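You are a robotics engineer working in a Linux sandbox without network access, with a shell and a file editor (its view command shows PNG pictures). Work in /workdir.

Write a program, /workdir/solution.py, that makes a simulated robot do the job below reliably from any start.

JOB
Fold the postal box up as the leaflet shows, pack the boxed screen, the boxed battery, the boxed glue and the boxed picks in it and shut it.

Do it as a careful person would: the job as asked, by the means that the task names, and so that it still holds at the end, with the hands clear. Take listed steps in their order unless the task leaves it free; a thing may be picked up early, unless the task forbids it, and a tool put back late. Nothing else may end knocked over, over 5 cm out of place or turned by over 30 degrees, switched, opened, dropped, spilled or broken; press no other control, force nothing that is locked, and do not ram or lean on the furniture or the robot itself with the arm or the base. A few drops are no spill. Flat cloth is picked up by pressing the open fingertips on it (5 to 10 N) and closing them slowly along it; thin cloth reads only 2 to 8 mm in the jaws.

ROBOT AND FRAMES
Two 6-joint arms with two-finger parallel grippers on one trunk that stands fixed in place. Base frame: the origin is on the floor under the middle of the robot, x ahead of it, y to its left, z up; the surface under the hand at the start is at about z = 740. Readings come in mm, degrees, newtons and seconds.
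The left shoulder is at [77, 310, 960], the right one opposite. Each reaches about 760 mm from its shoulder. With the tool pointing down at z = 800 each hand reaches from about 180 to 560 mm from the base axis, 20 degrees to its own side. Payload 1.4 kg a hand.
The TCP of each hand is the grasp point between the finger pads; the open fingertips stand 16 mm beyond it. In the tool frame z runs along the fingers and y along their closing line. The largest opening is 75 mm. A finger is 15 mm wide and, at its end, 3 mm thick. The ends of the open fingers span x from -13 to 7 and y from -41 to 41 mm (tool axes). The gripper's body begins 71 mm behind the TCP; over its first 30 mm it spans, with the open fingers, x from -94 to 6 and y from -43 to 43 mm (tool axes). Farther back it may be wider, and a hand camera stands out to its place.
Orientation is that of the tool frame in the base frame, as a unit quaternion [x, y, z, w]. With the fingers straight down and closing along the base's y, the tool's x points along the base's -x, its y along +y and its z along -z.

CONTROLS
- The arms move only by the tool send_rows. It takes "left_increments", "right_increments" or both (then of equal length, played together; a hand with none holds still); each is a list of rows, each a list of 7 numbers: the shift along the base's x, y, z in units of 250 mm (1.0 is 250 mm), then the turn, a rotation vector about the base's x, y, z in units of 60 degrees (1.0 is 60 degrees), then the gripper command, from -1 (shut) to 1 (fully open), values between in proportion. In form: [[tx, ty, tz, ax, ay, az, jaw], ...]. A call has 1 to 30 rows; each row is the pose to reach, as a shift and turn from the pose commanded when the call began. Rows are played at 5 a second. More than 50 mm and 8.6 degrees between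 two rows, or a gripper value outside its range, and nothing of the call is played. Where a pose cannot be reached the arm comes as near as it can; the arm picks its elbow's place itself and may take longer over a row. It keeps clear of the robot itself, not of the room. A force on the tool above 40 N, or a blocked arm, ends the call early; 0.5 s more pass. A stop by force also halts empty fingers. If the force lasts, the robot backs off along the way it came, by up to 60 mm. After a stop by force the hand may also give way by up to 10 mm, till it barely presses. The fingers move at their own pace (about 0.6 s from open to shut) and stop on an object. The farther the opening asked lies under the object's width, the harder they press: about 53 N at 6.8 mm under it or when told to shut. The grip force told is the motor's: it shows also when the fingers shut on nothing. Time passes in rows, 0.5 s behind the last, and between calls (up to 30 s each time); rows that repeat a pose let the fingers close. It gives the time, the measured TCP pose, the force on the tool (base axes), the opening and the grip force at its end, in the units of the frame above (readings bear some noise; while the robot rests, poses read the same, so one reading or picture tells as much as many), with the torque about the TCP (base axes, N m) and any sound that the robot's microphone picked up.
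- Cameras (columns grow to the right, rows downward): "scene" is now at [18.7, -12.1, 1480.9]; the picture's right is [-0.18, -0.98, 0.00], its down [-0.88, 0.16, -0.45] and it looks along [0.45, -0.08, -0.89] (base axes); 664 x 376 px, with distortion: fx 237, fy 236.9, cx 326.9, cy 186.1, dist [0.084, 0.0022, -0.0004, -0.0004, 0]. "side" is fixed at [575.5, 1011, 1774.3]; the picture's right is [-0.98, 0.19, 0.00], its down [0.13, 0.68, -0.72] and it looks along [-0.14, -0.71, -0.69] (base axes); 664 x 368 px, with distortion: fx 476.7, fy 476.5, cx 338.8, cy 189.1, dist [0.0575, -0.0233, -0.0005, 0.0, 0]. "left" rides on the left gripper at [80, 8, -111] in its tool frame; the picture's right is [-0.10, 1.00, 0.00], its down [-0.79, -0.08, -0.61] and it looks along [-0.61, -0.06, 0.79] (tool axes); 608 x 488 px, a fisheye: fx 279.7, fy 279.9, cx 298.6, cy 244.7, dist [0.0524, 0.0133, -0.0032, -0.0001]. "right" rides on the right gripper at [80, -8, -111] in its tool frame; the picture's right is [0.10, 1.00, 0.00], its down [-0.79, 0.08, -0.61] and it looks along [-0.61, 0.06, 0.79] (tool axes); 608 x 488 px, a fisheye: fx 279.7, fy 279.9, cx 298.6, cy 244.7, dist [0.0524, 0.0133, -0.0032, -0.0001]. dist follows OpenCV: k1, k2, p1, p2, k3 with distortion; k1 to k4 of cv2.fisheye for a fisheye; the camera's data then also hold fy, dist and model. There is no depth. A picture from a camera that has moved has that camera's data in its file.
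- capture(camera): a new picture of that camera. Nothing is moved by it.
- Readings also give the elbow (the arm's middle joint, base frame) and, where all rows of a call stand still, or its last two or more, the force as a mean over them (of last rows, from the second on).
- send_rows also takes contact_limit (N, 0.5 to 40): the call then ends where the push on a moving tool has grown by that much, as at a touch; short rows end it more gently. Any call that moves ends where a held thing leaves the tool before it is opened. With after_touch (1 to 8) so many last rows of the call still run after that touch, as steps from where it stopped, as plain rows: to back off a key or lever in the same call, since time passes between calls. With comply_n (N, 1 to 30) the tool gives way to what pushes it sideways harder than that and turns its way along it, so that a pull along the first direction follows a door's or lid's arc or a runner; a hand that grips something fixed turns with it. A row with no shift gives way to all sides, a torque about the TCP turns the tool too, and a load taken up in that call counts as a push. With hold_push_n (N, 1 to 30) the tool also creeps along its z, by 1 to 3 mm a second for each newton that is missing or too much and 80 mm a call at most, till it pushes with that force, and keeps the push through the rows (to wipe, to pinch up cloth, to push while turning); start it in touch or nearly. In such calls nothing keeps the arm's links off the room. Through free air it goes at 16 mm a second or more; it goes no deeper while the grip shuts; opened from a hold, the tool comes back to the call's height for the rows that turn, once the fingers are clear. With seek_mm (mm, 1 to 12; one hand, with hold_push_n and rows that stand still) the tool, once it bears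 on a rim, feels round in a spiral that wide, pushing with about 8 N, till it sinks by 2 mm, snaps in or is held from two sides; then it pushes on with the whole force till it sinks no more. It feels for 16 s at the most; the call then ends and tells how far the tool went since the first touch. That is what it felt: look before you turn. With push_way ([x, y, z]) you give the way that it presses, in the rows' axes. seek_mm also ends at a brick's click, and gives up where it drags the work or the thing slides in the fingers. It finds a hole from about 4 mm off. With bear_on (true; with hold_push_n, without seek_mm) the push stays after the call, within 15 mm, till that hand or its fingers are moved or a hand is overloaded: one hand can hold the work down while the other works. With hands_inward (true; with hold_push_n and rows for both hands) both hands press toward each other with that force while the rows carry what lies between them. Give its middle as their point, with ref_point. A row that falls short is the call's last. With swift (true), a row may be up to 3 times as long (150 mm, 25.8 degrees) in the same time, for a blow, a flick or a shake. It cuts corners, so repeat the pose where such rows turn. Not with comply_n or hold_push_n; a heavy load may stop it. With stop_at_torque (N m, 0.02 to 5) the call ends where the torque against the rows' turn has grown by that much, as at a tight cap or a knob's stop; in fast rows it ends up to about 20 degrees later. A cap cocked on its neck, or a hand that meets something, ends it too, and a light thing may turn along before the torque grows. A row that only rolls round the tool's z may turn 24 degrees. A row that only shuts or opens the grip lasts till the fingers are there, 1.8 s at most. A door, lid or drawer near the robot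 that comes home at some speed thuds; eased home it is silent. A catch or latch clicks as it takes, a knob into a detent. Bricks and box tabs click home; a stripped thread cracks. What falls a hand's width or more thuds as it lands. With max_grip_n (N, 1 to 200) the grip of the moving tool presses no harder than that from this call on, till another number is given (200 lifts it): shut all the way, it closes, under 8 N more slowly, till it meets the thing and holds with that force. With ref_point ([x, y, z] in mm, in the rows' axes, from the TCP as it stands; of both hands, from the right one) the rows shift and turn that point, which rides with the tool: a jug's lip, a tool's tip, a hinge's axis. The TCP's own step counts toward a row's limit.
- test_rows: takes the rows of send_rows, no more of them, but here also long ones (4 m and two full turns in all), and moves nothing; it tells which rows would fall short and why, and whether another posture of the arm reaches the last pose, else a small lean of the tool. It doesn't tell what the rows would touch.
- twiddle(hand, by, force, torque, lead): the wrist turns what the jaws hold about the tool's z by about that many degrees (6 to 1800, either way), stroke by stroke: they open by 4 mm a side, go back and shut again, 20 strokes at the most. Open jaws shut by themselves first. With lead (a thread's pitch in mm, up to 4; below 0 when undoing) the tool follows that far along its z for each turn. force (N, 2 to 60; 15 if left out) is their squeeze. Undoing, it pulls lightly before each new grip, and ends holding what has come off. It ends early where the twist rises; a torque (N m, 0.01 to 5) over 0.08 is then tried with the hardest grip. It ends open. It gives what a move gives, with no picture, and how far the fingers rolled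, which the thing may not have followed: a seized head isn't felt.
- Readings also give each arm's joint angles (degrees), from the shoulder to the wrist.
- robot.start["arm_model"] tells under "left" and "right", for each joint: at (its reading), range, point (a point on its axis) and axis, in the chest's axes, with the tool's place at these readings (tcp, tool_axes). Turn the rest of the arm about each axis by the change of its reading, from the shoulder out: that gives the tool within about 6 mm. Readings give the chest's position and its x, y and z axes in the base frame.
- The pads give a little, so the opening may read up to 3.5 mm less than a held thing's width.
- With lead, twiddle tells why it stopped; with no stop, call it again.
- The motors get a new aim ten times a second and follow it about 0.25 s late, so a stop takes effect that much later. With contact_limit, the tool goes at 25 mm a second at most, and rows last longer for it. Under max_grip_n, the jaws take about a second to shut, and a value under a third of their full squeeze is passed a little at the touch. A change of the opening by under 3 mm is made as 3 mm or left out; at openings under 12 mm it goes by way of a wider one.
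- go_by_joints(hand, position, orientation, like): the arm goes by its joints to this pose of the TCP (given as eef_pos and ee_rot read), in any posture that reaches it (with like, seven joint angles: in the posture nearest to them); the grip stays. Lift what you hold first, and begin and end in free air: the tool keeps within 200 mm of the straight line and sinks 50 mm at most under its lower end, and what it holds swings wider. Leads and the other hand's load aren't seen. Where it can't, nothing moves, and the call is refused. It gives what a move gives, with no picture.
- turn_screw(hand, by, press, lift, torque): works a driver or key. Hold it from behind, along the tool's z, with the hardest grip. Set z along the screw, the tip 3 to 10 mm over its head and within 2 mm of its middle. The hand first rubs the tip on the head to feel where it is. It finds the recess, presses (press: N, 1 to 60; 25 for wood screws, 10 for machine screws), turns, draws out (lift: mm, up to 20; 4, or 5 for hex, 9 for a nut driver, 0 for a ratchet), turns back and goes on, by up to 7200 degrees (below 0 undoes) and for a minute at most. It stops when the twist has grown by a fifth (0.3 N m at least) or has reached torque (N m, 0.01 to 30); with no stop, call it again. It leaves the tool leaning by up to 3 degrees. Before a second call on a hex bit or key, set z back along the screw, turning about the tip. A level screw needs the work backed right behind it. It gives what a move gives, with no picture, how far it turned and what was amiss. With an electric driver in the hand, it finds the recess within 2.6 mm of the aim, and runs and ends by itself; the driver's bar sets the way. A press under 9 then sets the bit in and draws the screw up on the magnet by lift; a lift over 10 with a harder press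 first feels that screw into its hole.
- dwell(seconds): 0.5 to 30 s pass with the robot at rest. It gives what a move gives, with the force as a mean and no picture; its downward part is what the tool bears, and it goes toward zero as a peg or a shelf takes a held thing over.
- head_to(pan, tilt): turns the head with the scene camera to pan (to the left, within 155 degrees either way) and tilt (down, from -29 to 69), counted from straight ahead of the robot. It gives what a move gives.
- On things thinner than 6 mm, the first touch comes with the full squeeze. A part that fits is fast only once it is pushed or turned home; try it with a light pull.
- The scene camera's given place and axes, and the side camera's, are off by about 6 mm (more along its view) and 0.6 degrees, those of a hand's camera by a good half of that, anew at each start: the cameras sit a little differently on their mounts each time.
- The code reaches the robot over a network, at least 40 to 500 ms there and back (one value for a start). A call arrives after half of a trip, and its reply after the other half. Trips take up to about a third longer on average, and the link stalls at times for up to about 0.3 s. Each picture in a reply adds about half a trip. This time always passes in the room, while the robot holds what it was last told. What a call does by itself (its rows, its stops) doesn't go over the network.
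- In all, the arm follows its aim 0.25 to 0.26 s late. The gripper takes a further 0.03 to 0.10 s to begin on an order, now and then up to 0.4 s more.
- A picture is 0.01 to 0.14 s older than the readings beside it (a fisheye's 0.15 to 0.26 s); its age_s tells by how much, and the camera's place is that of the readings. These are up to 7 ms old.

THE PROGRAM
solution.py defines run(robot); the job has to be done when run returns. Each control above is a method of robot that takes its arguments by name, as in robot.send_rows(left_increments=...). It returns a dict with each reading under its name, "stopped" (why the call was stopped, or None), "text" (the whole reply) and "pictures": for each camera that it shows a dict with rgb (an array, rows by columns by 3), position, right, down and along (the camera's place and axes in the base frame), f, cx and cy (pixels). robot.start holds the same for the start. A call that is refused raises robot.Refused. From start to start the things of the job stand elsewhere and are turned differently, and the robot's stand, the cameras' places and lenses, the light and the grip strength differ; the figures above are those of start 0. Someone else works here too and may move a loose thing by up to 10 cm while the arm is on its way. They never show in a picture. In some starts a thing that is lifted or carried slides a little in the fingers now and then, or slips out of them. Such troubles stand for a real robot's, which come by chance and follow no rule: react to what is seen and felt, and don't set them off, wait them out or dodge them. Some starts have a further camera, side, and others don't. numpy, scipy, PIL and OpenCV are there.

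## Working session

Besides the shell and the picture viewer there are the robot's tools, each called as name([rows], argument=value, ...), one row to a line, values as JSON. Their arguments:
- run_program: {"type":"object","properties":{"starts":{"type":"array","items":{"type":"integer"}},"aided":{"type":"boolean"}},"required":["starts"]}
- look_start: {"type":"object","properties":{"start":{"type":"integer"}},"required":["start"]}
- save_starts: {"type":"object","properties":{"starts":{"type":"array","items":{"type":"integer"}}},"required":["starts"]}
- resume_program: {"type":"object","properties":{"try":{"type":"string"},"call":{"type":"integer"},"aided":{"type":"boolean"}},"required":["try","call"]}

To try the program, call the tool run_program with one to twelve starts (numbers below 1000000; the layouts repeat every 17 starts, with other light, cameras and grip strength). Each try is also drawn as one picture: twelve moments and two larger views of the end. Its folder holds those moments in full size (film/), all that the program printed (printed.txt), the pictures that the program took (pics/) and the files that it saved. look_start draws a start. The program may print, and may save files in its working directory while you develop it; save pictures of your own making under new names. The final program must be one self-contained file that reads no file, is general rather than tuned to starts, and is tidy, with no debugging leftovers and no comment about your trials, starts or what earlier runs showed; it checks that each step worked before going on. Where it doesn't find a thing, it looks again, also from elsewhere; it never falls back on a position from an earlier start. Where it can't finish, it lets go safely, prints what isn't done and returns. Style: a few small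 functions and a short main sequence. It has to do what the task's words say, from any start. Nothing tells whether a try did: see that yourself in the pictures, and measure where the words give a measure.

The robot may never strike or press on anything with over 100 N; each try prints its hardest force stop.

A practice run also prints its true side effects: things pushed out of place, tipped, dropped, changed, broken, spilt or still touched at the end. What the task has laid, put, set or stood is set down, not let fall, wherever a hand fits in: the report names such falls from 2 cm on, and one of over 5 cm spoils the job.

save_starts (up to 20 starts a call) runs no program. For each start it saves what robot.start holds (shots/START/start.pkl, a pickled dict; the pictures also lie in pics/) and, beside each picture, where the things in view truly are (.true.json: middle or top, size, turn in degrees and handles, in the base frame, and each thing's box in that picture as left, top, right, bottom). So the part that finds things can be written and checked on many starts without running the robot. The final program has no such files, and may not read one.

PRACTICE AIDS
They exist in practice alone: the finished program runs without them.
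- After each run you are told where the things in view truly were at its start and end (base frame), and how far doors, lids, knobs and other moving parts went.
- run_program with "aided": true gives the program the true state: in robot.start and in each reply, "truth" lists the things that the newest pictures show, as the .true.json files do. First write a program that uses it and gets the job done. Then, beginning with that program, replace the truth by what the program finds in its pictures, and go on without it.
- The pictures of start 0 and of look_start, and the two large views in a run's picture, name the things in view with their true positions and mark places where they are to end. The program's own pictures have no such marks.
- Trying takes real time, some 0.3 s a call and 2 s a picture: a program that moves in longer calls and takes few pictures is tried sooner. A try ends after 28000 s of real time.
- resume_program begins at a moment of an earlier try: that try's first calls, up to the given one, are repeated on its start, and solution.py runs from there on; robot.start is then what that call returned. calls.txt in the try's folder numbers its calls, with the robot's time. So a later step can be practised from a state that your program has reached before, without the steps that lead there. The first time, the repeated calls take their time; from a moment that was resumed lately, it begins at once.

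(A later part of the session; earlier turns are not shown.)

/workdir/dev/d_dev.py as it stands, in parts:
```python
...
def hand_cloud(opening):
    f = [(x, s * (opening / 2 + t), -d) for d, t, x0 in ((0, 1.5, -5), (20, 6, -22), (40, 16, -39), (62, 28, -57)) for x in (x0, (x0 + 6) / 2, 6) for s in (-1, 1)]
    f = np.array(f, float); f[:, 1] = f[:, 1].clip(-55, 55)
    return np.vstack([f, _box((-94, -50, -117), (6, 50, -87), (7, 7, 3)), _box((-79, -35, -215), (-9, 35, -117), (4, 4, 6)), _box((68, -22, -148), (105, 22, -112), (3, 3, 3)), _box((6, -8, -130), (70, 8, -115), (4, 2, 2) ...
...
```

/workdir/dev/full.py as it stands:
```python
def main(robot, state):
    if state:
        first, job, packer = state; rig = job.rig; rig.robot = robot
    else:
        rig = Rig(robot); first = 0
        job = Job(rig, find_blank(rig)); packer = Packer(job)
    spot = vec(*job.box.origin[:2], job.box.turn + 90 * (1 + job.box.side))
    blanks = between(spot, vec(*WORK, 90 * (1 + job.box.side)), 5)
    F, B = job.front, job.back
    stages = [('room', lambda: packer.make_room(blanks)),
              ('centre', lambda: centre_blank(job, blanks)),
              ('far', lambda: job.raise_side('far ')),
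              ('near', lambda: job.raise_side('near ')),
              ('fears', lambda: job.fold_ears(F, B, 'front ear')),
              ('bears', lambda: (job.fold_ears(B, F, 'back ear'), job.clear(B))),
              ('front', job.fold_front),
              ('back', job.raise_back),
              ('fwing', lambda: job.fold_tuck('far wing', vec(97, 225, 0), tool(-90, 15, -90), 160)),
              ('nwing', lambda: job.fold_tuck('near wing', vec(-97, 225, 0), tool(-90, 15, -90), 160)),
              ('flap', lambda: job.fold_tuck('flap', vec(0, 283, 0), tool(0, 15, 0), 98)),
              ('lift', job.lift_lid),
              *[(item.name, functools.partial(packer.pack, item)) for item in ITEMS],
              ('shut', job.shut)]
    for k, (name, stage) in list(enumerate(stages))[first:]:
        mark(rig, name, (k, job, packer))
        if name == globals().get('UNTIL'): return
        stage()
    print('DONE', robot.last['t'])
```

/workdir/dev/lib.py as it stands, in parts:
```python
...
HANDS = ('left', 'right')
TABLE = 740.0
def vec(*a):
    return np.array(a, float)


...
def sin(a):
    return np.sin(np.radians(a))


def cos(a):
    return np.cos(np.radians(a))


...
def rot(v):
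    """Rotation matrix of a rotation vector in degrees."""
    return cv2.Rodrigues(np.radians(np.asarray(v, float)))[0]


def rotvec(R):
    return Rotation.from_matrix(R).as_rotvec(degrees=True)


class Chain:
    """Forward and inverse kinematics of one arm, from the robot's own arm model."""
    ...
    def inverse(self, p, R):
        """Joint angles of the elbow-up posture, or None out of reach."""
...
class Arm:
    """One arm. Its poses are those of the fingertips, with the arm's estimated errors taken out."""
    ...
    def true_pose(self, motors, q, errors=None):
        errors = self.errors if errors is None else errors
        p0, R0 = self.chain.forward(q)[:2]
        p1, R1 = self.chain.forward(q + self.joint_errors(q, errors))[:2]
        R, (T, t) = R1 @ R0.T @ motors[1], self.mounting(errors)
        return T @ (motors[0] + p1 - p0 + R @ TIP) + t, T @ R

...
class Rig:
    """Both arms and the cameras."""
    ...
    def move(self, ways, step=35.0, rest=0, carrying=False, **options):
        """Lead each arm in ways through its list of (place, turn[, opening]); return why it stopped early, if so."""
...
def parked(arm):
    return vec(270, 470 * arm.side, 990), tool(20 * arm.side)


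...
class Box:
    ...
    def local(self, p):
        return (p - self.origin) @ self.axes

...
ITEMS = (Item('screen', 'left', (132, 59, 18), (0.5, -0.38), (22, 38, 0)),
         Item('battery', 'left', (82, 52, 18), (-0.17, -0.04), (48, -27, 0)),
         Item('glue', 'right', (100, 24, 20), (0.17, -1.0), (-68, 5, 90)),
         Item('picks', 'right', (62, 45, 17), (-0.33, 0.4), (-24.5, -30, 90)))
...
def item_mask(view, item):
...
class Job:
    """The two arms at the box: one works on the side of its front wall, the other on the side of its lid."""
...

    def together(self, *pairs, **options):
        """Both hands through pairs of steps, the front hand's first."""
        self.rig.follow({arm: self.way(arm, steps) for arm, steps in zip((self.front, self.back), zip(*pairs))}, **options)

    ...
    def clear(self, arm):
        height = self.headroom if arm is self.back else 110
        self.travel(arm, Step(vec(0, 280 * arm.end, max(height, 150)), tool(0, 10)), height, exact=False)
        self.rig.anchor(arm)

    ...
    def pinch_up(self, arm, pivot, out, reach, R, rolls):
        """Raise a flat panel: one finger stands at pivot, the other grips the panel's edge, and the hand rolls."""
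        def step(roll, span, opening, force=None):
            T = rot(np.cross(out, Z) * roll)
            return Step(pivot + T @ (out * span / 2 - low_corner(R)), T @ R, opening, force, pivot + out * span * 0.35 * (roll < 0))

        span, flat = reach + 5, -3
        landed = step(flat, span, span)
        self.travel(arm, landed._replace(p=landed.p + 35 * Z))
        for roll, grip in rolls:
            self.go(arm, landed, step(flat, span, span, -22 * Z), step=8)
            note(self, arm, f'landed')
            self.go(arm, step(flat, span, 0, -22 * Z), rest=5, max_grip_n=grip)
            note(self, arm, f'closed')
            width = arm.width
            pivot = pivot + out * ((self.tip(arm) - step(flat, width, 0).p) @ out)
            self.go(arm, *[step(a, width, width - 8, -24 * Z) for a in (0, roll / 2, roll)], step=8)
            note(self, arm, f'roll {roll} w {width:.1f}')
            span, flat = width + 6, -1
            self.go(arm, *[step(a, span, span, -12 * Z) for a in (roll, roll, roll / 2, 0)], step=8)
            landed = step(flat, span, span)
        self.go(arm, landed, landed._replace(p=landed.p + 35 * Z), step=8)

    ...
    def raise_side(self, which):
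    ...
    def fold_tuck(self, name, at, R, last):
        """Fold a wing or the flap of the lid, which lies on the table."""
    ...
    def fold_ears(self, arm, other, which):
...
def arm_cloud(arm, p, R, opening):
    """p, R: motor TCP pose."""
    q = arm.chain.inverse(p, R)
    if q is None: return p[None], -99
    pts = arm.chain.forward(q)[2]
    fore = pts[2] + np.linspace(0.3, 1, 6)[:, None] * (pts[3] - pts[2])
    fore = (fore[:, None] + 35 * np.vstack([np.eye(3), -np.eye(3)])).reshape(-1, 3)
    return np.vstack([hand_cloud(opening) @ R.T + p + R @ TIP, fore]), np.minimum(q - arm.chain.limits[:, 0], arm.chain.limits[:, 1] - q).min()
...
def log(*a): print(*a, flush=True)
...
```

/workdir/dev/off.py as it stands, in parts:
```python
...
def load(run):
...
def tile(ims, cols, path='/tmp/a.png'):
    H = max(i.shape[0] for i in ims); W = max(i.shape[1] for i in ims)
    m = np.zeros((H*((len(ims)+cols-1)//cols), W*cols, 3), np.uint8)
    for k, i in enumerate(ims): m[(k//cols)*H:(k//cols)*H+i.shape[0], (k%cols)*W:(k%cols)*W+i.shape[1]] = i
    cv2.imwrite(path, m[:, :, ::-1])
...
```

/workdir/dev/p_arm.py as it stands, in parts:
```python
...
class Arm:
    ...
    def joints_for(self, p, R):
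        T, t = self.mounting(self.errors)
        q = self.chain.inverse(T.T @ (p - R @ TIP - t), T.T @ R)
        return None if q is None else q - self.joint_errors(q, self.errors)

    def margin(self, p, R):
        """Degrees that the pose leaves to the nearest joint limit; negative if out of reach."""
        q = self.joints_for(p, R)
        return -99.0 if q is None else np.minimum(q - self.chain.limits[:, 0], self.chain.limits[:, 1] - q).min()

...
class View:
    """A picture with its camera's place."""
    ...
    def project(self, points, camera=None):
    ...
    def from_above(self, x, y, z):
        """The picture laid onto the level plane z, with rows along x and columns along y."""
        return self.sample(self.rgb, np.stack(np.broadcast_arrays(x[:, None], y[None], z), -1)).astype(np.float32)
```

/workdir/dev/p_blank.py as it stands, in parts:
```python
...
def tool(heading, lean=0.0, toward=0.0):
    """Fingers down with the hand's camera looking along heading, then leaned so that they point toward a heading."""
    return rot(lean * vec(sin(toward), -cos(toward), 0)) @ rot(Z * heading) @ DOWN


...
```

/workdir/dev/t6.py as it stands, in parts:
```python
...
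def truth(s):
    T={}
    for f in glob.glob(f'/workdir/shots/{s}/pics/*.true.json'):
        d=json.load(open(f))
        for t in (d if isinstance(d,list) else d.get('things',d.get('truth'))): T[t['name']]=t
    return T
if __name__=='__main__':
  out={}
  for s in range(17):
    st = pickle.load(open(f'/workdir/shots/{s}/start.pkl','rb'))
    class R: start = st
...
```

resume_program(try="051_start5", call=66)

```text
start 5: the program ran to its end; ended at 133 s after 8 calls; force stops 0; side effects: none; picture: runs/052_start5/film.png
truly, at the start (base frame, mm): postal box middle [404.0, 89.0, 741.0], turned 147.0 degrees; boxed screen middle [415.0, 417.0, 749.0], turned -104.0 degrees; postal box inside top [403.0, 87.0, 743.0], turned 147.0 degrees; boxed battery middle [586.0, 399.0, 749.0], turned -174.0 degrees; boxed glue middle [600.0, -415.0, 750.0], turned 67.0 degrees; boxed picks middle [363.0, -335.0, 748.0], turned -120.0 degrees; postal box lid middle [293.0, -85.0, 741.0], turned to -0.0 degrees (shut 90.0, open 0.0); postal box right side middle [298.0, 156.0, 741.0], turned to 0.0 degrees (shut 90.0, open 0.0); postal box left lid wing middle [388.0, -150.0, 741.0], turned to 0.0 degrees (shut 90.0, open 0.0); postal box lid flap middle [241.0, -166.0, 741.0], turned to 0.0 degrees (shut 90.0, open 0.0); postal box right back ear middle [241.0, 68.0, 741.0], turned to 0.0 degrees (shut 90.0, open 0.0); postal box back wall middle [347.0, 0.0, 741.0], turned to -0.0 degrees (shut 90.0, open 0.0); postal box right front ear middle [356.0, 247.0, 741.0], turned to -0.0 degrees (shut 90.0, open 0.0); postal box left back ear middle [453.0, -68.0, 741.0], turned to 0.0 degrees (shut 90.0, open 0.0); postal box right lid wing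 middle [194.0, -25.0, 741.0], turned to 0.0 degrees (shut 90.0, open 0.0); postal box front wall middle [461.0, 178.0, 741.0], turned to -0.0 degrees (shut 90.0, open 0.0)
truly, at the end (base frame, mm): postal box middle [404.0, 89.0, 741.0], turned 147.0 degrees; boxed screen middle [415.0, 417.0, 749.0], turned -104.0 degrees; postal box inside top [403.0, 87.0, 743.0], turned 147.0 degrees; boxed battery middle [586.0, 399.0, 749.0], turned -174.0 degrees; boxed glue middle [498.0, -447.0, 750.0], turned 91.0 degrees; boxed picks middle [364.0, -466.0, 748.0], turned -89.0 degrees; postal box inner wall middle [490.0, 223.0, 741.0], turned to -0.0 degrees (shut 90.0, open 0.0); postal box wall top middle [476.0, 201.0, 741.0], turned to -0.0 degrees (shut 90.0, open 0.0); postal box front wall middle [461.0, 178.0, 741.0], turned to -0.0 degrees (shut 90.0, open 0.0); postal box right front ear middle [356.0, 247.0, 741.0], turned to -0.0 degrees (shut 90.0, open 0.0); postal box left front ear middle [568.0, 111.0, 741.0], turned to -0.0 degrees (shut 90.0, open 0.0); pine stock carton middle [835.0, -488.0, 894.0], turned -89.0 degrees; pine stock carton middle [835.0, -380.0, 894.0], turned -90.0 degrees; pine stock carton middle [835.0, -488.0, 791.0], turned -91.0 degrees; pine stock carton middle [835.0, -380.0, 791.0], turned -89.0 degrees; postal box left lid wing middle [388.0, -150.0, 741.0], turned to 0.0 degrees (shut 90.0, open 0.0)
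truly, parts that move: postal box lid turns from 90 (shut) to 0 (open) degrees: -0 at the start, -0 to -0 on the way, -0 at the end; postal box right side turns from 90 (shut) to 0 (open) degrees: 0 at the start, 0 to 0 on the way, 0 at the end; postal box left lid wing turns from 90 (shut) to 0 (open) degrees: 0 at the start, 0 to 0 on the way, 0 at the end; postal box lid flap turns from 90 (shut) to 0 (open) degrees: 0 at the start, 0 to 0 on the way, 0 at the end; postal box right back ear turns from 90 (shut) to 0 (open) degrees: 0 at the start, 0 to 0 on the way, 0 at the end; postal box back wall turns from 90 (shut) to 0 (open) degrees: -0 at the start, -0 to -0 on the way, -0 at the end; postal box right front ear turns from 90 (shut) to 0 (open) degrees: -0 at the start, -0 to -0 on the way, -0 at the end; postal box left back ear turns from 90 (shut) to 0 (open) degrees: 0 at the start, 0 to 0 on the way, 0 at the end
{'text': "t: 128.0\nleft_eef_pos: [574.2, 391.1, 873.5]\nleft_ee_rot: [-0.092, 0.988, 0.024, 0.122]\nleft_contact_force: [3.6, 0.3, 0.5]\nleft_mean force: [2.51, 0.2, 0.05]\nleft_wrist_torque: [-0.04, 0.02, 0.02]\nleft_width: 75.0\nleft_finger_force: 0.1\nleft_joint angles: [-9.6, 64.1, 0.0, 30.1, 71.7, 91.7, 0.9]\nleft_elbow: [313.9, 343.0, 1074.9]\nright_eef_pos: [517.0, -459.4, 887.3]\nright_ee_rot: [0.125, 0.99, 0.003, 0.063]\nright_contact_force: [-1.6, 0.9, -0.7]\nright_mean force: [-2.47, 1.04, -0.55]\nright_wrist_torque: [-0.02, -0.01, 0.02]\nright_width: 75.0\nright_finger_force: 0.0\nright_joint angles: [-19.4, 60.0, 0.0, 34.8, 78.1, 88.2, -4.9]\nright_elbow: [294.0, -383.1, 1091.9]\nleft joints allow a turn about the tool's z of: [120.0, -120.0]\nchest position: [-0.0, -0.0, 960.1]\nchest axes: [[1.0, 0.0, 0.0], [0.0, 1.0, 0.0], [0.0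, 0.0, 1.0]]\nhead pan, tilt: [0.1, 60.0]", 'left_eef_pos': [574.2, 391.1, 873.5], 'left_ee_rot': [-0.092, 0.988, 0.024, 0.122], 'left_contact_force': [3.6, 0.3, 0.5], 'left_mean force': [2.51, 0.2, 0.05], 'left_wrist_torque': [-0.04, 0.02, 0.02], 'left_width': 75.0, 'left_finger_force': 0.1, 'left_joint angles': [-9.6, 64.1, 0.0, 30.1, 71.7, 91.7, 0.9], 'left_elbow': [313.9, 343.0, 1074.9], "left joints allow a turn about the tool's z of": [120.0, -120.0]}
0 None [470.3 376.9 960.2] [ 0.7799  0.1058 -0.6169] 0.187 293.179301252472 55.69303449791255 None
1 None [470.5 376.9 960.1] [ 0.7808  0.1059 -0.6157] 0.18 294.5215736040609 68.53574450084602 None
[-9.6, 64.1, 0.0, 30.5, 71.3, 91.7, 0.9] [574.7, 391.2, 872.2]
2 None [470.2 376.9 959.3] [ 0.7785  0.1054 -0.6187] 0.172 301.65427589170605 123.56166738289643 None
3 None [470.2 376.9 959.3] [ 0.7785  0.1054 -0.6187] 0.188 301.7972515856237 123.1737843551797 None
[-9.6, 64.0, 0.0, 30.5, 71.3, 91.7, 0.9] [574.7, 391.2, 872.2]
4 None [470.1 376.9 959.3] [ 0.7785  0.1054 -0.6187] 0.173 301.69928863979305 123.55421427031688 None
5 None [470.1 376.9 959.3] [ 0.7785  0.1054 -0.6187] 0.18 301.63560804899384 123.72965879265092 None
```

```bash
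cd /workdir/dev; cat > /workdir/solution.py <<'E'
import numpy as np, cv2, time
def shot(robot, tag):
    r = robot.capture(camera='left'); p = r['pictures']['left']
    g = p['rgb'][:200, 200:420].mean(2) < 60
    v, u = np.nonzero(g[:185])
    print(tag, p['position'], p['along'], p['age_s'], round(u.mean() + 200, 1), round(v.mean(), 1))
def run(robot):
    for k in range(10): shot(robot, k)
    for sgn in (-1, 1, -1, 1):
        rows = [[sgn * 0.07 * t, 0, 0, 0, -sgn * 0.06 * t, 0, 1] for t in (1, 2, 2, 2, 2)]
        r = robot.send_rows(left_increments=rows); print(r['t'], r['left_joint angles'], r['left_contact_force'], r['left_mean force'], r['left_wrist_torque'])
        for k in range(4): shot(robot, k)
E
```

```text
(no output)
```

resume_program(try="051_start5", call=66)

```text
start 5: the program ran to its end; ended at 141 s after 30 calls; force stops 0; side effects: none; picture: runs/053_start5/film.png
truly, at the start (base frame, mm): postal box middle [404.0, 89.0, 741.0], turned 147.0 degrees; boxed screen middle [415.0, 417.0, 749.0], turned -104.0 degrees; postal box inside top [403.0, 87.0, 743.0], turned 147.0 degrees; boxed battery middle [586.0, 399.0, 749.0], turned -174.0 degrees; boxed glue middle [600.0, -415.0, 750.0], turned 67.0 degrees; boxed picks middle [363.0, -335.0, 748.0], turned -120.0 degrees; postal box lid middle [293.0, -85.0, 741.0], turned to -0.0 degrees (shut 90.0, open 0.0); postal box right side middle [298.0, 156.0, 741.0], turned to 0.0 degrees (shut 90.0, open 0.0); postal box left lid wing middle [388.0, -150.0, 741.0], turned to 0.0 degrees (shut 90.0, open 0.0); postal box lid flap middle [241.0, -166.0, 741.0], turned to 0.0 degrees (shut 90.0, open 0.0); postal box right back ear middle [241.0, 68.0,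 741.0], turned to 0.0 degrees (shut 90.0, open 0.0); postal box back wall middle [347.0, 0.0, 741.0], turned to -0.0 degrees (shut 90.0, open 0.0); postal box right front ear middle [356.0, 247.0, 741.0], turned to -0.0 degrees (shut 90.0, open 0.0); postal box left back ear middle [453.0, -68.0, 741.0], turned to 0.0 degrees (shut 90.0, open 0.0); postal box right lid wing middle [194.0, -25.0, 741.0], turned to 0.0 degrees (shut 90.0, open 0.0); postal box front wall middle [461.0, 178.0, 741.0], turned to -0.0 degrees (shut 90.0, open 0.0)
truly, at the end (base frame, mm): postal box middle [404.0, 89.0, 741.0], turned 147.0 degrees; boxed screen middle [415.0, 417.0, 749.0], turned -104.0 degrees; postal box inside top [403.0, 87.0, 743.0], turned 147.0 degrees; boxed battery middle [586.0, 399.0, 749.0], turned -174.0 degrees; boxed glue middle [498.0, -447.0, 750.0], turned 91.0 degrees; boxed picks middle [364.0, -466.0, 748.0], turned -89.0 degrees; postal box inner wall middle [490.0, 223.0, 741.0], turned to -0.0 degrees (shut 90.0, open 0.0); postal box wall top middle [476.0, 201.0, 741.0], turned to -0.0 degrees (shut 90.0, open 0.0); postal box front wall middle [461.0, 178.0, 741.0], turned to -0.0 degrees (shut 90.0, open 0.0); postal box right front ear middle [356.0, 247.0, 741.0], turned to -0.0 degrees (shut 90.0, open 0.0); postal box left front ear middle [568.0, 111.0, 741.0], turned to -0.0 degrees (shut 90.0, open 0.0); pine stock carton middle [835.0, -488.0, 894.0], turned -89.0 degrees; pine stock carton middle [835.0, -380.0, 894.0], turned -90.0 degrees; pine stock carton middle [835.0, -488.0, 791.0], turned -91.0 degrees; pine stock carton middle [835.0, -380.0, 791.0], turned -89.0 degrees; postal box left lid wing middle [388.0, -150.0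, 741.0], turned to 0.0 degrees (shut 90.0, open 0.0)
truly, parts that move: postal box lid turns from 90 (shut) to 0 (open) degrees: -0 at the start, -0 to -0 on the way, -0 at the end; postal box right side turns from 90 (shut) to 0 (open) degrees: 0 at the start, 0 to 0 on the way, 0 at the end; postal box left lid wing turns from 90 (shut) to 0 (open) degrees: 0 at the start, 0 to 0 on the way, 0 at the end; postal box lid flap turns from 90 (shut) to 0 (open) degrees: 0 at the start, 0 to 0 on the way, 0 at the end; postal box right back ear turns from 90 (shut) to 0 (open) degrees: 0 at the start, 0 to 0 on the way, 0 at the end; postal box back wall turns from 90 (shut) to 0 (open) degrees: -0 at the start, -0 to -0 on the way, -0 at the end; postal box right front ear turns from 90 (shut) to 0 (open) degrees: -0 at the start, -0 to -0 on the way, -0 at the end; postal box left back ear turns from 90 (shut) to 0 (open) degrees: 0 at the start, 0 to 0 on the way, 0 at the end
0 [470.3 376.9 960.2] [ 0.7799  0.1058 -0.6169] 0.187 293.2 55.7
1 [470.5 376.9 960.1] [ 0.7808  0.1059 -0.6157] 0.18 294.6 68.4
2 [470.6 377.  960.1] [ 0.7811  0.1056 -0.6154] 0.173 296.2 82.9
3 [470.6 377.  960.1] [ 0.7813  0.1057 -0.6151] 0.179 297.7 95.8
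4 [470.6 377.  960. ] [ 0.7814  0.1057 -0.6151] 0.171 299.2 110.6
5 [470.  376.9 959.4] [ 0.7786  0.1052 -0.6187] 0.188 301.1 121.6
6 [470.  376.9 959.4] [ 0.7786  0.1052 -0.6187] 0.18 301.7 123.4
7 [470.  376.9 959.4] [ 0.7786  0.1052 -0.6187] 0.186 301.6 123.7
8 [470.  376.9 959.5] [ 0.7786  0.1052 -0.6187] 0.166 301.7 123.5
9 [470.  376.9 959.5] [ 0.7786  0.1052 -0.6187] 0.182 301.9 123.1
132.2 [-9.9, 60.4, 0.0, 36.9, 74.5, 92.8, 0.8] [-1.6, -0.5, -0.4] [-0.73, 0.0, -0.13] [-0.01, -0.02, 0.03]
0 [447.9 377.3 972.4] [ 0.7087  0.1113 -0.6967] 0.177 297.9 159.5
1 [447.9 377.3 972.4] [ 0.7087  0.1113 -0.6966] 0.16 297.7 159.6
2 [447.9 377.3 972.4] [ 0.7088  0.1113 -0.6966] 0.186 297.6 159.5
3 [447.9 377.3 972.4] [ 0.7088  0.1113 -0.6966] 0.165 297.7 159.4
134.9 [-9.6, 64.8, 0.0, 28.7, 72.4, 92.0, 0.7] [3.2, 0.0, -0.6] [1.7, 0.38, 0.24] [0.02, 0.04, 0.03]
0 [470.3 378.1 961.1] [ 0.7771  0.1072 -0.6202] 0.184 295.9 115.3
1 [469.7 377.9 960.2] [ 0.7741  0.1066 -0.624 ] 0.167 298.4 125.5
2 [469.7 377.9 960.2] [ 0.7741  0.1066 -0.624 ] 0.183 298.5 126.4
3 [469.7 377.9 960.2] [ 0.7741  0.1066 -0.624 ] 0.189 298.3 127.7
137.6 [-9.9, 60.7, 0.0, 36.1, 75.2, 92.8, 0.6] [-2.0, -0.2, -0.5] [-2.13, -0.18, -0.47] [-0.01, 0.0, 0.04]
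0 [448.1 377.  974.3] [ 0.7085  0.1087 -0.6973] 0.161 298.6 160.2
1 [448.2 377.  974.3] [ 0.7085  0.1087 -0.6973] 0.177 298.3 159.3
2 [448.2 377.  974.3] [ 0.7086  0.1087 -0.6972] 0.173 298.3 159.4
3 [448.2 377.  974.3] [ 0.7086  0.1087 -0.6972] 0.189 298.3 158.5
140.2 [-9.9, 63.8, 0.0, 30.4, 71.3, 91.9, 0.6] [2.2, -0.4, 0.1] [1.68, 0.24, 0.29] [0.01, 0.03, 0.01]
0 [469.6 379.8 961.4] [ 0.7813  0.1085 -0.6148] 0.161 298.0 121.5
1 [469.6 379.8 961.4] [ 0.7812  0.1085 -0.6148] 0.167 297.7 122.3
2 [469.6 379.8 961.4] [ 0.7812  0.1085 -0.6148] 0.16 298.1 121.4
3 [469.6 379.8 961.4] [ 0.7812  0.1085 -0.6148] 0.163 297.6 122.6
```

```bash
cd /workdir/dev; python3 - <<'E'
from off import *
rig,V=load('051_start16')
arm=rig.left
print(arm.chain.limits.T, arm.chain.points[0])
for errs in (Arm.PRIOR, arm.errors):
  arm.errors=errs
  for roll in (0,80):
    for lean in (0,12,24,36,45,55,62,70):
        out=[]
        for qmin in (25,33,42):
            best=0
            for r in range(400,800,3):
                p=arm.chain.points[0]*[1,1,0]+vec(r*cos(10),r*sin(10),758)
                R=tool(10+roll,lean,10); q=arm.joints_for(p,R)
                if q is not None and q[2]>qmin and arm.margin(p,R)>2: best=r
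            out.append(best)
        print(roll,lean,out,'lowest',(hand_cloud(0)@R.T)[30:,2].min().round()+18)
ims=[]
for run,ns in (('051_start16',(41,71)),('051_start9',(41,47)),('051_start14',(67,)),('051_start5',(69,))):
    rig,V=load(run)
    w=[l for l in open(f'/workdir/runs/{run}/log.txt') if l.startswith('blank')][0]
    ws=re.findall(r'\[([^\]]*)\]',w)[-2:]
    rig.left.white,rig.right.white=[np.array(x.split(),float)/100 for x in ws]
    for v in V:
        if v.n in ns:
            t=[t for t in v.truth if t['name']=='boxed battery'][0]; u,r=v.project(np.array(t['centre'])).astype(int)
            m=item_mask(v,ITEMS[1]); a=v.rgb[max(r-50,0):r+50,u-60:u+60]; b=a.copy(); b[m[max(r-50,0):r+50,u-60:u+60]>0.5]=(255,0,0)
            ims+= [cv2.resize(np.clip(x*1.0,0,255).astype(np.uint8),None,fx=3,fy=3,interpolation=cv2.INTER_NEAREST) for x in (a,b)]
tile(ims,4)
E
```

```text
[[-148.  -88.    2.  -88.    2. -118.]
 [ 173.  118.  175.   88.  178.  118.]] [ 60.2 300.  919.4]
0 0 [484, 481, 472] lowest 105.0
0 12 [538, 535, 526] lowest 102.0
0 24 [595, 589, 580] lowest 78.0
0 36 [646, 640, 634] lowest 47.0
0 45 [682, 676, 670] lowest 23.0
0 55 [715, 712, 703] lowest -4.0
0 62 [736, 730, 724] lowest -22.0
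0 70 [754, 748, 739] lowest -42.0
80 0 [520, 514, 505] lowest 105.0
80 12 [574, 568, 559] lowest 93.0
80 24 [625, 622, 613] lowest 77.0
80 36 [676, 670, 661] lowest 59.0
80 45 [706, 700, 694] lowest 44.0
80 55 [733, 730, 721] lowest 27.0
80 62 [748, 742, 733] lowest 14.0
80 70 [757, 751, 745] lowest 1.0
0 0 [478, 475, 466] lowest 105.0
0 12 [532, 529, 520] lowest 102.0
0 24 [589, 583, 574] lowest 78.0
0 36 [640, 634, 628] lowest 47.0
0 45 [676, 670, 664] lowest 23.0
0 55 [712, 706, 697] lowest -4.0
0 62 [730, 724, 718] lowest -22.0
0 70 [748, 742, 733] lowest -42.0
80 0 [514, 508, 502] lowest 105.0
80 12 [568, 562, 556] lowest 93.0
80 24 [622, 616, 607] lowest 77.0
80 36 [670, 664, 655] lowest 59.0
80 45 [700, 694, 688] lowest 44.0
80 55 [727, 724, 715] lowest 27.0
80 62 [742, 736, 730] lowest 14.0
80 70 [751, 748, 739] lowest 1.0
```

View /tmp/a.png

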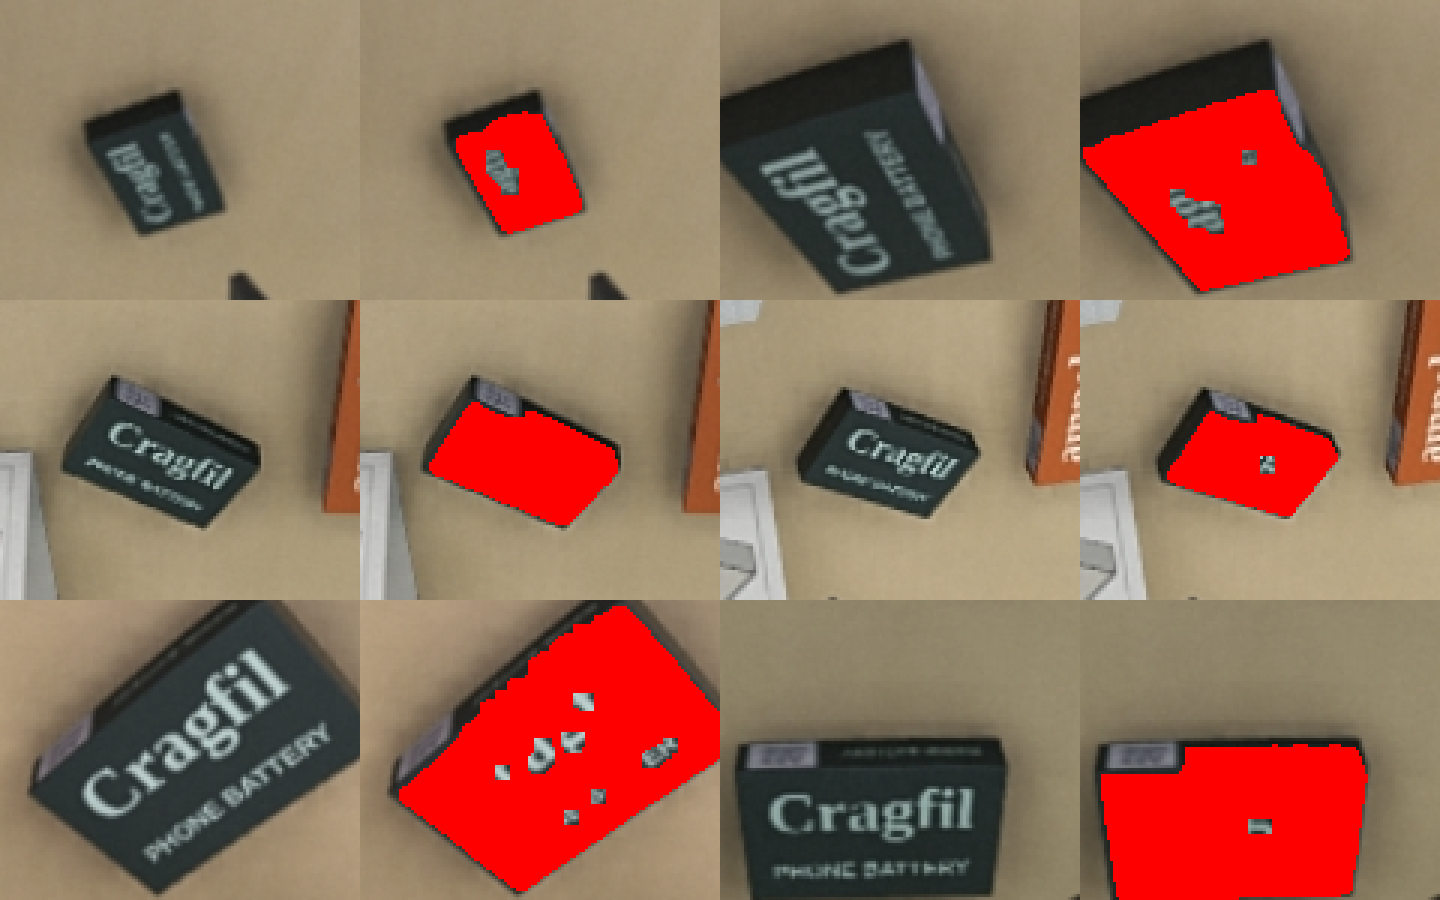

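```bash
cd /workdir/dev; python3 - <<'E'
from t6 import *
names=set()
for s in range(17): names|=set(truth(s))
print(names)
ims=[]
for s in range(17):
    st = pickle.load(open(f'/workdir/shots/{s}/start.pkl','rb'))
    class R: start = st
    rig=Rig(R); v=View(st['pictures']['scene'],rig,None)
    x=np.arange(950,150,-3.5); y=np.arange(700,-700,-3.5)
    im=np.ascontiguousarray(v.from_above(x,y,TABLE).astype(np.uint8))
    for xx in (538,600): 
        r=int((950-xx)/3.5); cv2.line(im,(0,r),(400,r),(255,0,0) if xx==538 else (0,0,255),1)
    cv2.putText(im,str(s),(4,16),0,0.6,(255,0,0),2); ims.append(im)
tile(ims,4)
E
```

```text
{'postal box back wall', 'postal box wall top', 'postal box right back ear', 'postal box left side', 'postal box left front ear', 'postal box inner wall', 'boxed picks', 'postal box right front ear', 'boxed battery', 'postal box lid flap', 'postal box right side', 'postal box lid', 'boxed glue', 'postal box left back ear', 'boxed screen', 'postal box front wall', 'postal box', 'postal box right lid wing', 'postal box inside', 'postal box left lid wing'}
```

View /tmp/a.png

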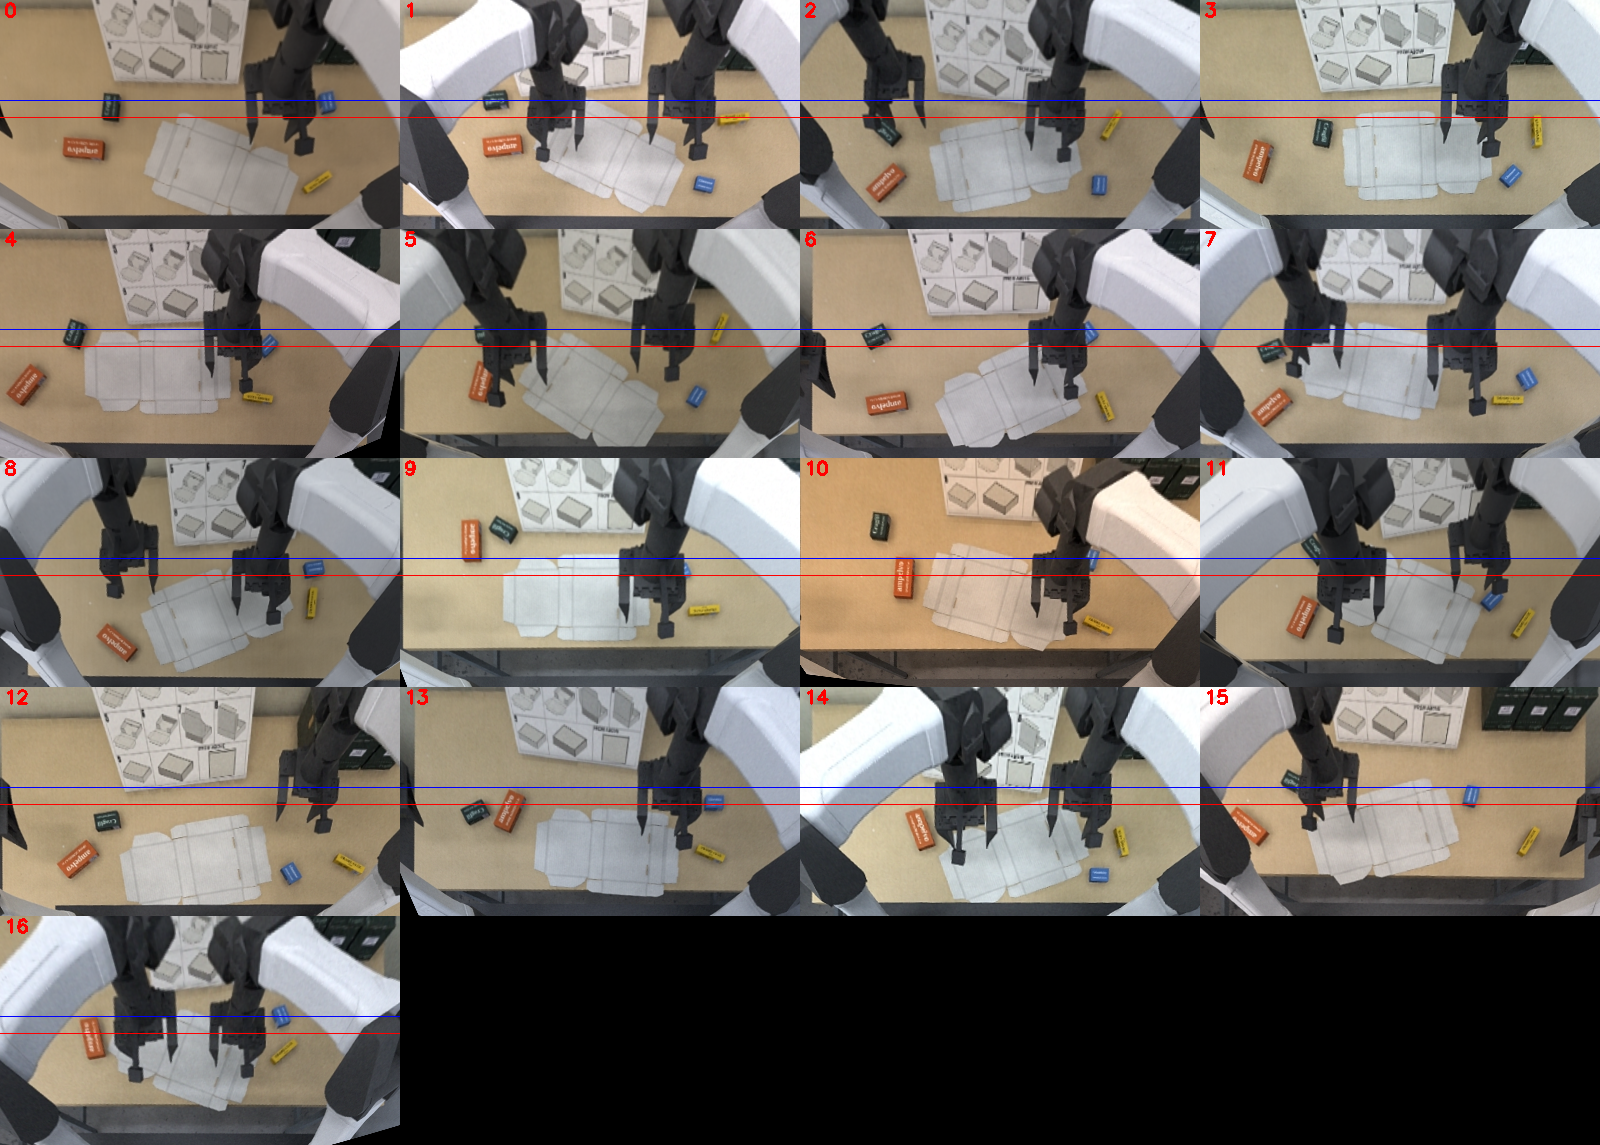

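```bash
cd /workdir/dev; cat > dry.py <<'E'
"""Kinematic dry run: the arms follow their rows exactly; nothing is seen."""
from off import *
import lib, sys
from scipy.spatial import cKDTree
from t6 import truth
lib.NOTES = False
lib.Rig.play = lib._play
lib.log = lambda *a: None
class Fake:
    Refused = RuntimeError
    def __init__(self, s):
        self.start = pickle.load(open(f'/workdir/shots/{s}/start.pkl', 'rb')); self.n = 0; self.t = 0
        self.chains = {h: Chain(self.start, h) for h in HANDS}
        self.state = {h: [np.array(self.start[h + '_eef_pos']), Rotation.from_quat(self.start[h + '_ee_rot']).as_matrix(), 75.] for h in HANDS}
        self.rec = []; self.stage = ''; self.width = None; self.truth = None
    def reply(self):
        r = {'stopped': None, 't': self.t, 'heard': 'click click'}
        for h, (p, R, w) in self.state.items():
            q = self.chains[h].inverse(p, R)
            r.update({h + '_eef_pos': p, h + '_ee_rot': Rotation.from_matrix(R).as_quat(), h + '_joint angles': np.insert(q, 2, 0), h + '_contact_force': np.zeros(3), h + '_width': w, h + '_finger_force': 0})
        self.last = r; self.n += 1; self.t += 0.9
        return r
    def send_rows(self, **kw):
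        base = {h: list(s) for h, s in self.state.items()}
        rows = {h: kw[h + '_increments'] for h in HANDS if h + '_increments' in kw}
        n = len(next(iter(rows.values()))); assert n <= 30
        for k in range(n):
            for h in rows:
                r = np.array(rows[h][k]); p, R = base[h][0] + r[:3] * 250, rot(r[3:6] * 60) @ base[h][1]
                d, a = np.linalg.norm(p - self.state[h][0]), np.linalg.norm(rotvec(R @ self.state[h][1].T))
                assert d <= 50 and a <= 8.6, (self.stage, d, a)
                w = (r[6] + 1) * 37.5
                if w < 1 and base[h][2] > 1 and kw.get('max_grip_n') in (14, 10): w = self.width or base[h][2] - 6
                self.state[h] = [p, R, w]
            self.t += 0.2
            self.rec.append((self.stage, tuple(rows), {h: tuple(s) for h, s in self.state.items()}, sys._getframe(1)))
            self.rec[-1] = self.rec[-1][:3] + (where(),)
        return self.reply()
    def go_by_joints(self, **kw): return self.reply()
    def head_to(self, **kw): return self.reply()
    def dwell(self, seconds): self.t += seconds; return self.reply()
def where():
    f = sys._getframe(2); names = []
    while f:
        if f.f_code.co_name not in ('play', 'move', 'follow', 'go', 'travel', 'together', '<lambda>', '<module>', 'attempt'): names.append(f'{f.f_code.co_name}:{f.f_lineno}')
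        f = f.f_back
    return names[0]
def audit(robot, rig, box, leaflet=590, every=2):
    out = {}
    for stage, moving, st, src in robot.rec[::every]:
        o = out.setdefault(stage, dict(joint=(99, ''), q3=(999, ''), hands=(999, ''), plat=(999, ''), leaf=(999, ''), low=[]))
        cl = {}
        for a in rig.arms:
            p, R, w = st[a.hand]; cl[a.hand], m = arm_cloud(a, p, R, w)
            if a.hand in moving:
                c = cl[a.hand]; q = a.chain.inverse(p, R)
                tp, tR = a.true_pose((p, R), q); tc = hand_cloud(w) @ tR.T + tp
                d = np.maximum(c - [150, 999, 855], [0, -999, 770] - c).clip(0)
                inside = (tc[:, 1] > -220) & (tc[:, 1] < 350)
                leaf = ((leaflet + (tc[:, 2] - TABLE) * np.tan(np.radians(27)) - tc[:, 0]) * cos(27))[inside].min(initial=999)
                for k, v in (('joint', m), ('q3', q[2]), ('plat', np.linalg.norm(d, axis=1).min()), ('leaf', leaf)): o[k] = min(o[k], (round(float(v)), src))
                o['low'] += list(box.local(tc[tc[:, 2] < TABLE + 24]))
        o['hands'] = min(o['hands'], (round(cKDTree(cl['left']).query(cl['right'])[0].min()), src))
    return out
def show(out):
    for stage, o in out.items():
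        low = np.array(o.pop('low')).reshape(-1, 3)
        print(f'{stage:8}', ' '.join(f'{k} {v[0]}' + (f'({v[1]})' if v[0] < dict(joint=6, q3=42, hands=40, plat=25, leaf=25)[k] else '') for k, v in o.items()),
              '| low', *( [low.min(0)[:2].round(), low.max(0)[:2].round()] if len(low) else []))
def fake_see(self, arm, **ranges):
    for name, (lo, hi) in ranges.items():
        self.box.angles[name] = {'side': 87, 'ear': 86 if hi > 100 else -22}.get(name.split()[-1], (lo + hi) / 2) if hi > 45 or lo < 0 else 12
lib.Job.see = fake_see
def setup(s, errs=None):
    robot = Fake(s); rig = Rig(robot)
    if errs is not None: rig.left.errors, rig.right.errors = errs
    rig.move({arm: [parked(arm)] for arm in rig.arms})
    return robot, rig
def fold_stages(job):
    F, B = job.front, job.back
    return [('far', lambda: job.raise_side('far ')), ('near', lambda: job.raise_side('near ')),
            ('fears', lambda: job.fold_ears(F, B, 'front ear')), ('bears', lambda: (job.fold_ears(B, F, 'back ear'), job.clear(B))),
            ('front', job.fold_front), ('back', job.raise_back),
            ('fwing', lambda: job.fold_tuck('far wing', vec(97, 225, 0), tool(-90, 15, -90), 160)),
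            ('nwing', lambda: job.fold_tuck('near wing', vec(-97, 225, 0), tool(-90, 15, -90), 160)),
            ('flap', lambda: job.fold_tuck('flap', vec(0, 283, 0), tool(0, 15, 0), 98)), ('lift', job.lift_lid), ('shut', job.shut)]
if __name__ == '__main__':
    for x in map(float, sys.argv[1:]):
        robot, rig = setup(3); job = Job(rig, vec(x, 0, 180))
        for name, stage in fold_stages(job):
            robot.stage = name
            try: stage()
            except (Halt, StopIteration) as e: print(name, repr(e), traceback.extract_tb(e.__traceback__)[2][1:3])
        print('x', x, 'calls', robot.n, 't', round(robot.t)); show(audit(robot, rig, job.box))
E
time python3 dry.py 388 410 425
```

```text
x 388.0 calls 240 t 769
         joint 6 q3 81 hands 516 plat 172 leaf 326 | low
far      joint 9 q3 35(push_over:917) hands 52 plat 85 leaf 37 | low [ -54. -108.] [167. 145.]
near     joint 9 q3 59 hands 54 plat 12(pinch_up:895) leaf 106 | low [-210.  -60.] [ 62. 145.]
fears    joint 3(turn_ear:964) q3 55 hands 47 plat 46 leaf 56 | low [-29.  59.] [ 37. 150.]
bears    joint 3(turn_ear:964) q3 54 hands 45 plat 47 leaf 56 | low [ -29. -149.] [ 37. -59.]
front    joint 8 q3 57 hands 53 plat 73 leaf 133 | low [ -46. -263.] [ 37. 108.]
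back     joint 8 q3 81 hands 66 plat 75 leaf 143 | low [-43. -45.] [ 37. 405.]
fwing    joint 17 q3 63 hands 65 plat 89 leaf 50 | low [-54.  19.] [156. 250.]
nwing    joint 17 q3 73 hands 66 plat 8(pinch_up:895) leaf 143 | low [-213.   19.] [ 53. 238.]
flap     joint 18 q3 75 hands 72 plat 89 leaf 143 | low [-54.  19.] [ 53. 353.]
lift     joint 12 q3 52 hands 49 plat 103 leaf 143 | low [-38. -45.] [ 19. 348.]
shut     joint 11 q3 58 hands 58 plat 114 leaf 135 | low [-22. -83.] [-11. -81.]
far Halt('the left hand cannot reach [531.  30. 780.]') (931, 'raise_side')
x 410.0 calls 233 t 745
         joint 6 q3 81 hands 516 plat 172 leaf 326 | low
far      joint 9 q3 42 hands 298 plat 107 leaf 20(pinch_up:889) | low [ -60. -109.] [167. 145.]
near     joint 11 q3 57 hands 32(pinch_up:898) plat 31 leaf 85 | low [-213.  -60.] [ 63. 174.]
fears    joint 3(turn_ear:963) q3 38(turn_ear:963) hands 47 plat 62 leaf 24(turn_ear:963) | low [ -29. -131.] [156. 149.]
bears    joint 3(turn_ear:964) q3 39(turn_ear:963) hands 46 plat 56 leaf 34 | low [ -30. -149.] [148. 130.]
front    joint 9 q3 53 hands 53 plat 95 leaf 113 | low [ -47. -263.] [ 37. 137.]
back     joint 7 q3 73 hands 66 plat 96 leaf 123 | low [-45. -45.] [ 37. 405.]
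fwing    joint 12 q3 50 hands 65 plat 111 leaf 30 | low [-54.  15.] [154. 250.]
nwing    joint 19 q3 65 hands 66 plat 28 leaf 123 | low [-215.   15.] [ 53. 238.]
flap     joint 15 q3 65 hands 70 plat 111 leaf 123 | low [-54.  15.] [ 51. 355.]
lift     joint 9 q3 49 hands 49 plat 125 leaf 123 | low [-38. -45.] [ 19. 348.]
shut     joint 8 q3 55 hands 57 plat 136 leaf 115 | low [-23. -83.] [-11. -80.]
far Halt('the left hand cannot reach [546.  30. 780.]') (931, 'raise_side')
fears Halt('the left hand cannot reach [549. 125. 746.]') (977, 'fold_ears')
bears Halt('the right hand cannot reach [ 549. -124.  746.]') (977, 'fold_ears')
x 425.0 calls 200 t 644
         joint 6 q3 81 hands 516 plat 172 leaf 326 | low
far      joint 8 q3 26(pinch_up:889) hands 298 plat 122 leaf 5(pinch_up:889) | low [ -61. -109.] [168. 145.]
near     joint 8 q3 50 hands 32(pinch_up:898) plat 44 leaf 71 | low [-215.  -60.] [ 97. 174.]
fears    joint 8 q3 50 hands 178 plat 148 leaf 95 | low [-29.  59.] [ 37. 149.]
bears    joint 34 q3 92 hands 299 plat 147 leaf 95 | low [ -30. -148.] [ 36. 130.]
front    joint 12 q3 53 hands 54 plat 111 leaf 100 | low [ -46. -259.] [ 59. 137.]
back     joint 5(scoop:1049) q3 67 hands 66 plat 111 leaf 109 | low [-46. -45.] [ 37. 405.]
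fwing    joint 9 q3 44 hands 65 plat 126 leaf 16(pinch_up:889) | low [-54.  16.] [154. 249.]
nwing    joint 18 q3 59 hands 66 plat 50 leaf 109 | low [-209.   16.] [ 53. 237.]
flap     joint 13 q3 62 hands 69 plat 126 leaf 109 | low [-54.  16.] [ 53. 353.]
lift     joint 8 q3 40(look:865) hands 48 plat 140 leaf 109 | low [-38. -45.] [ 19. 348.]
shut     joint 9 q3 47 hands 57 plat 151 leaf 102 | low [-27. -83.] [-12. 108.]
real	0m17.207s
user	0m17.285s
sys	0m0.080s
```

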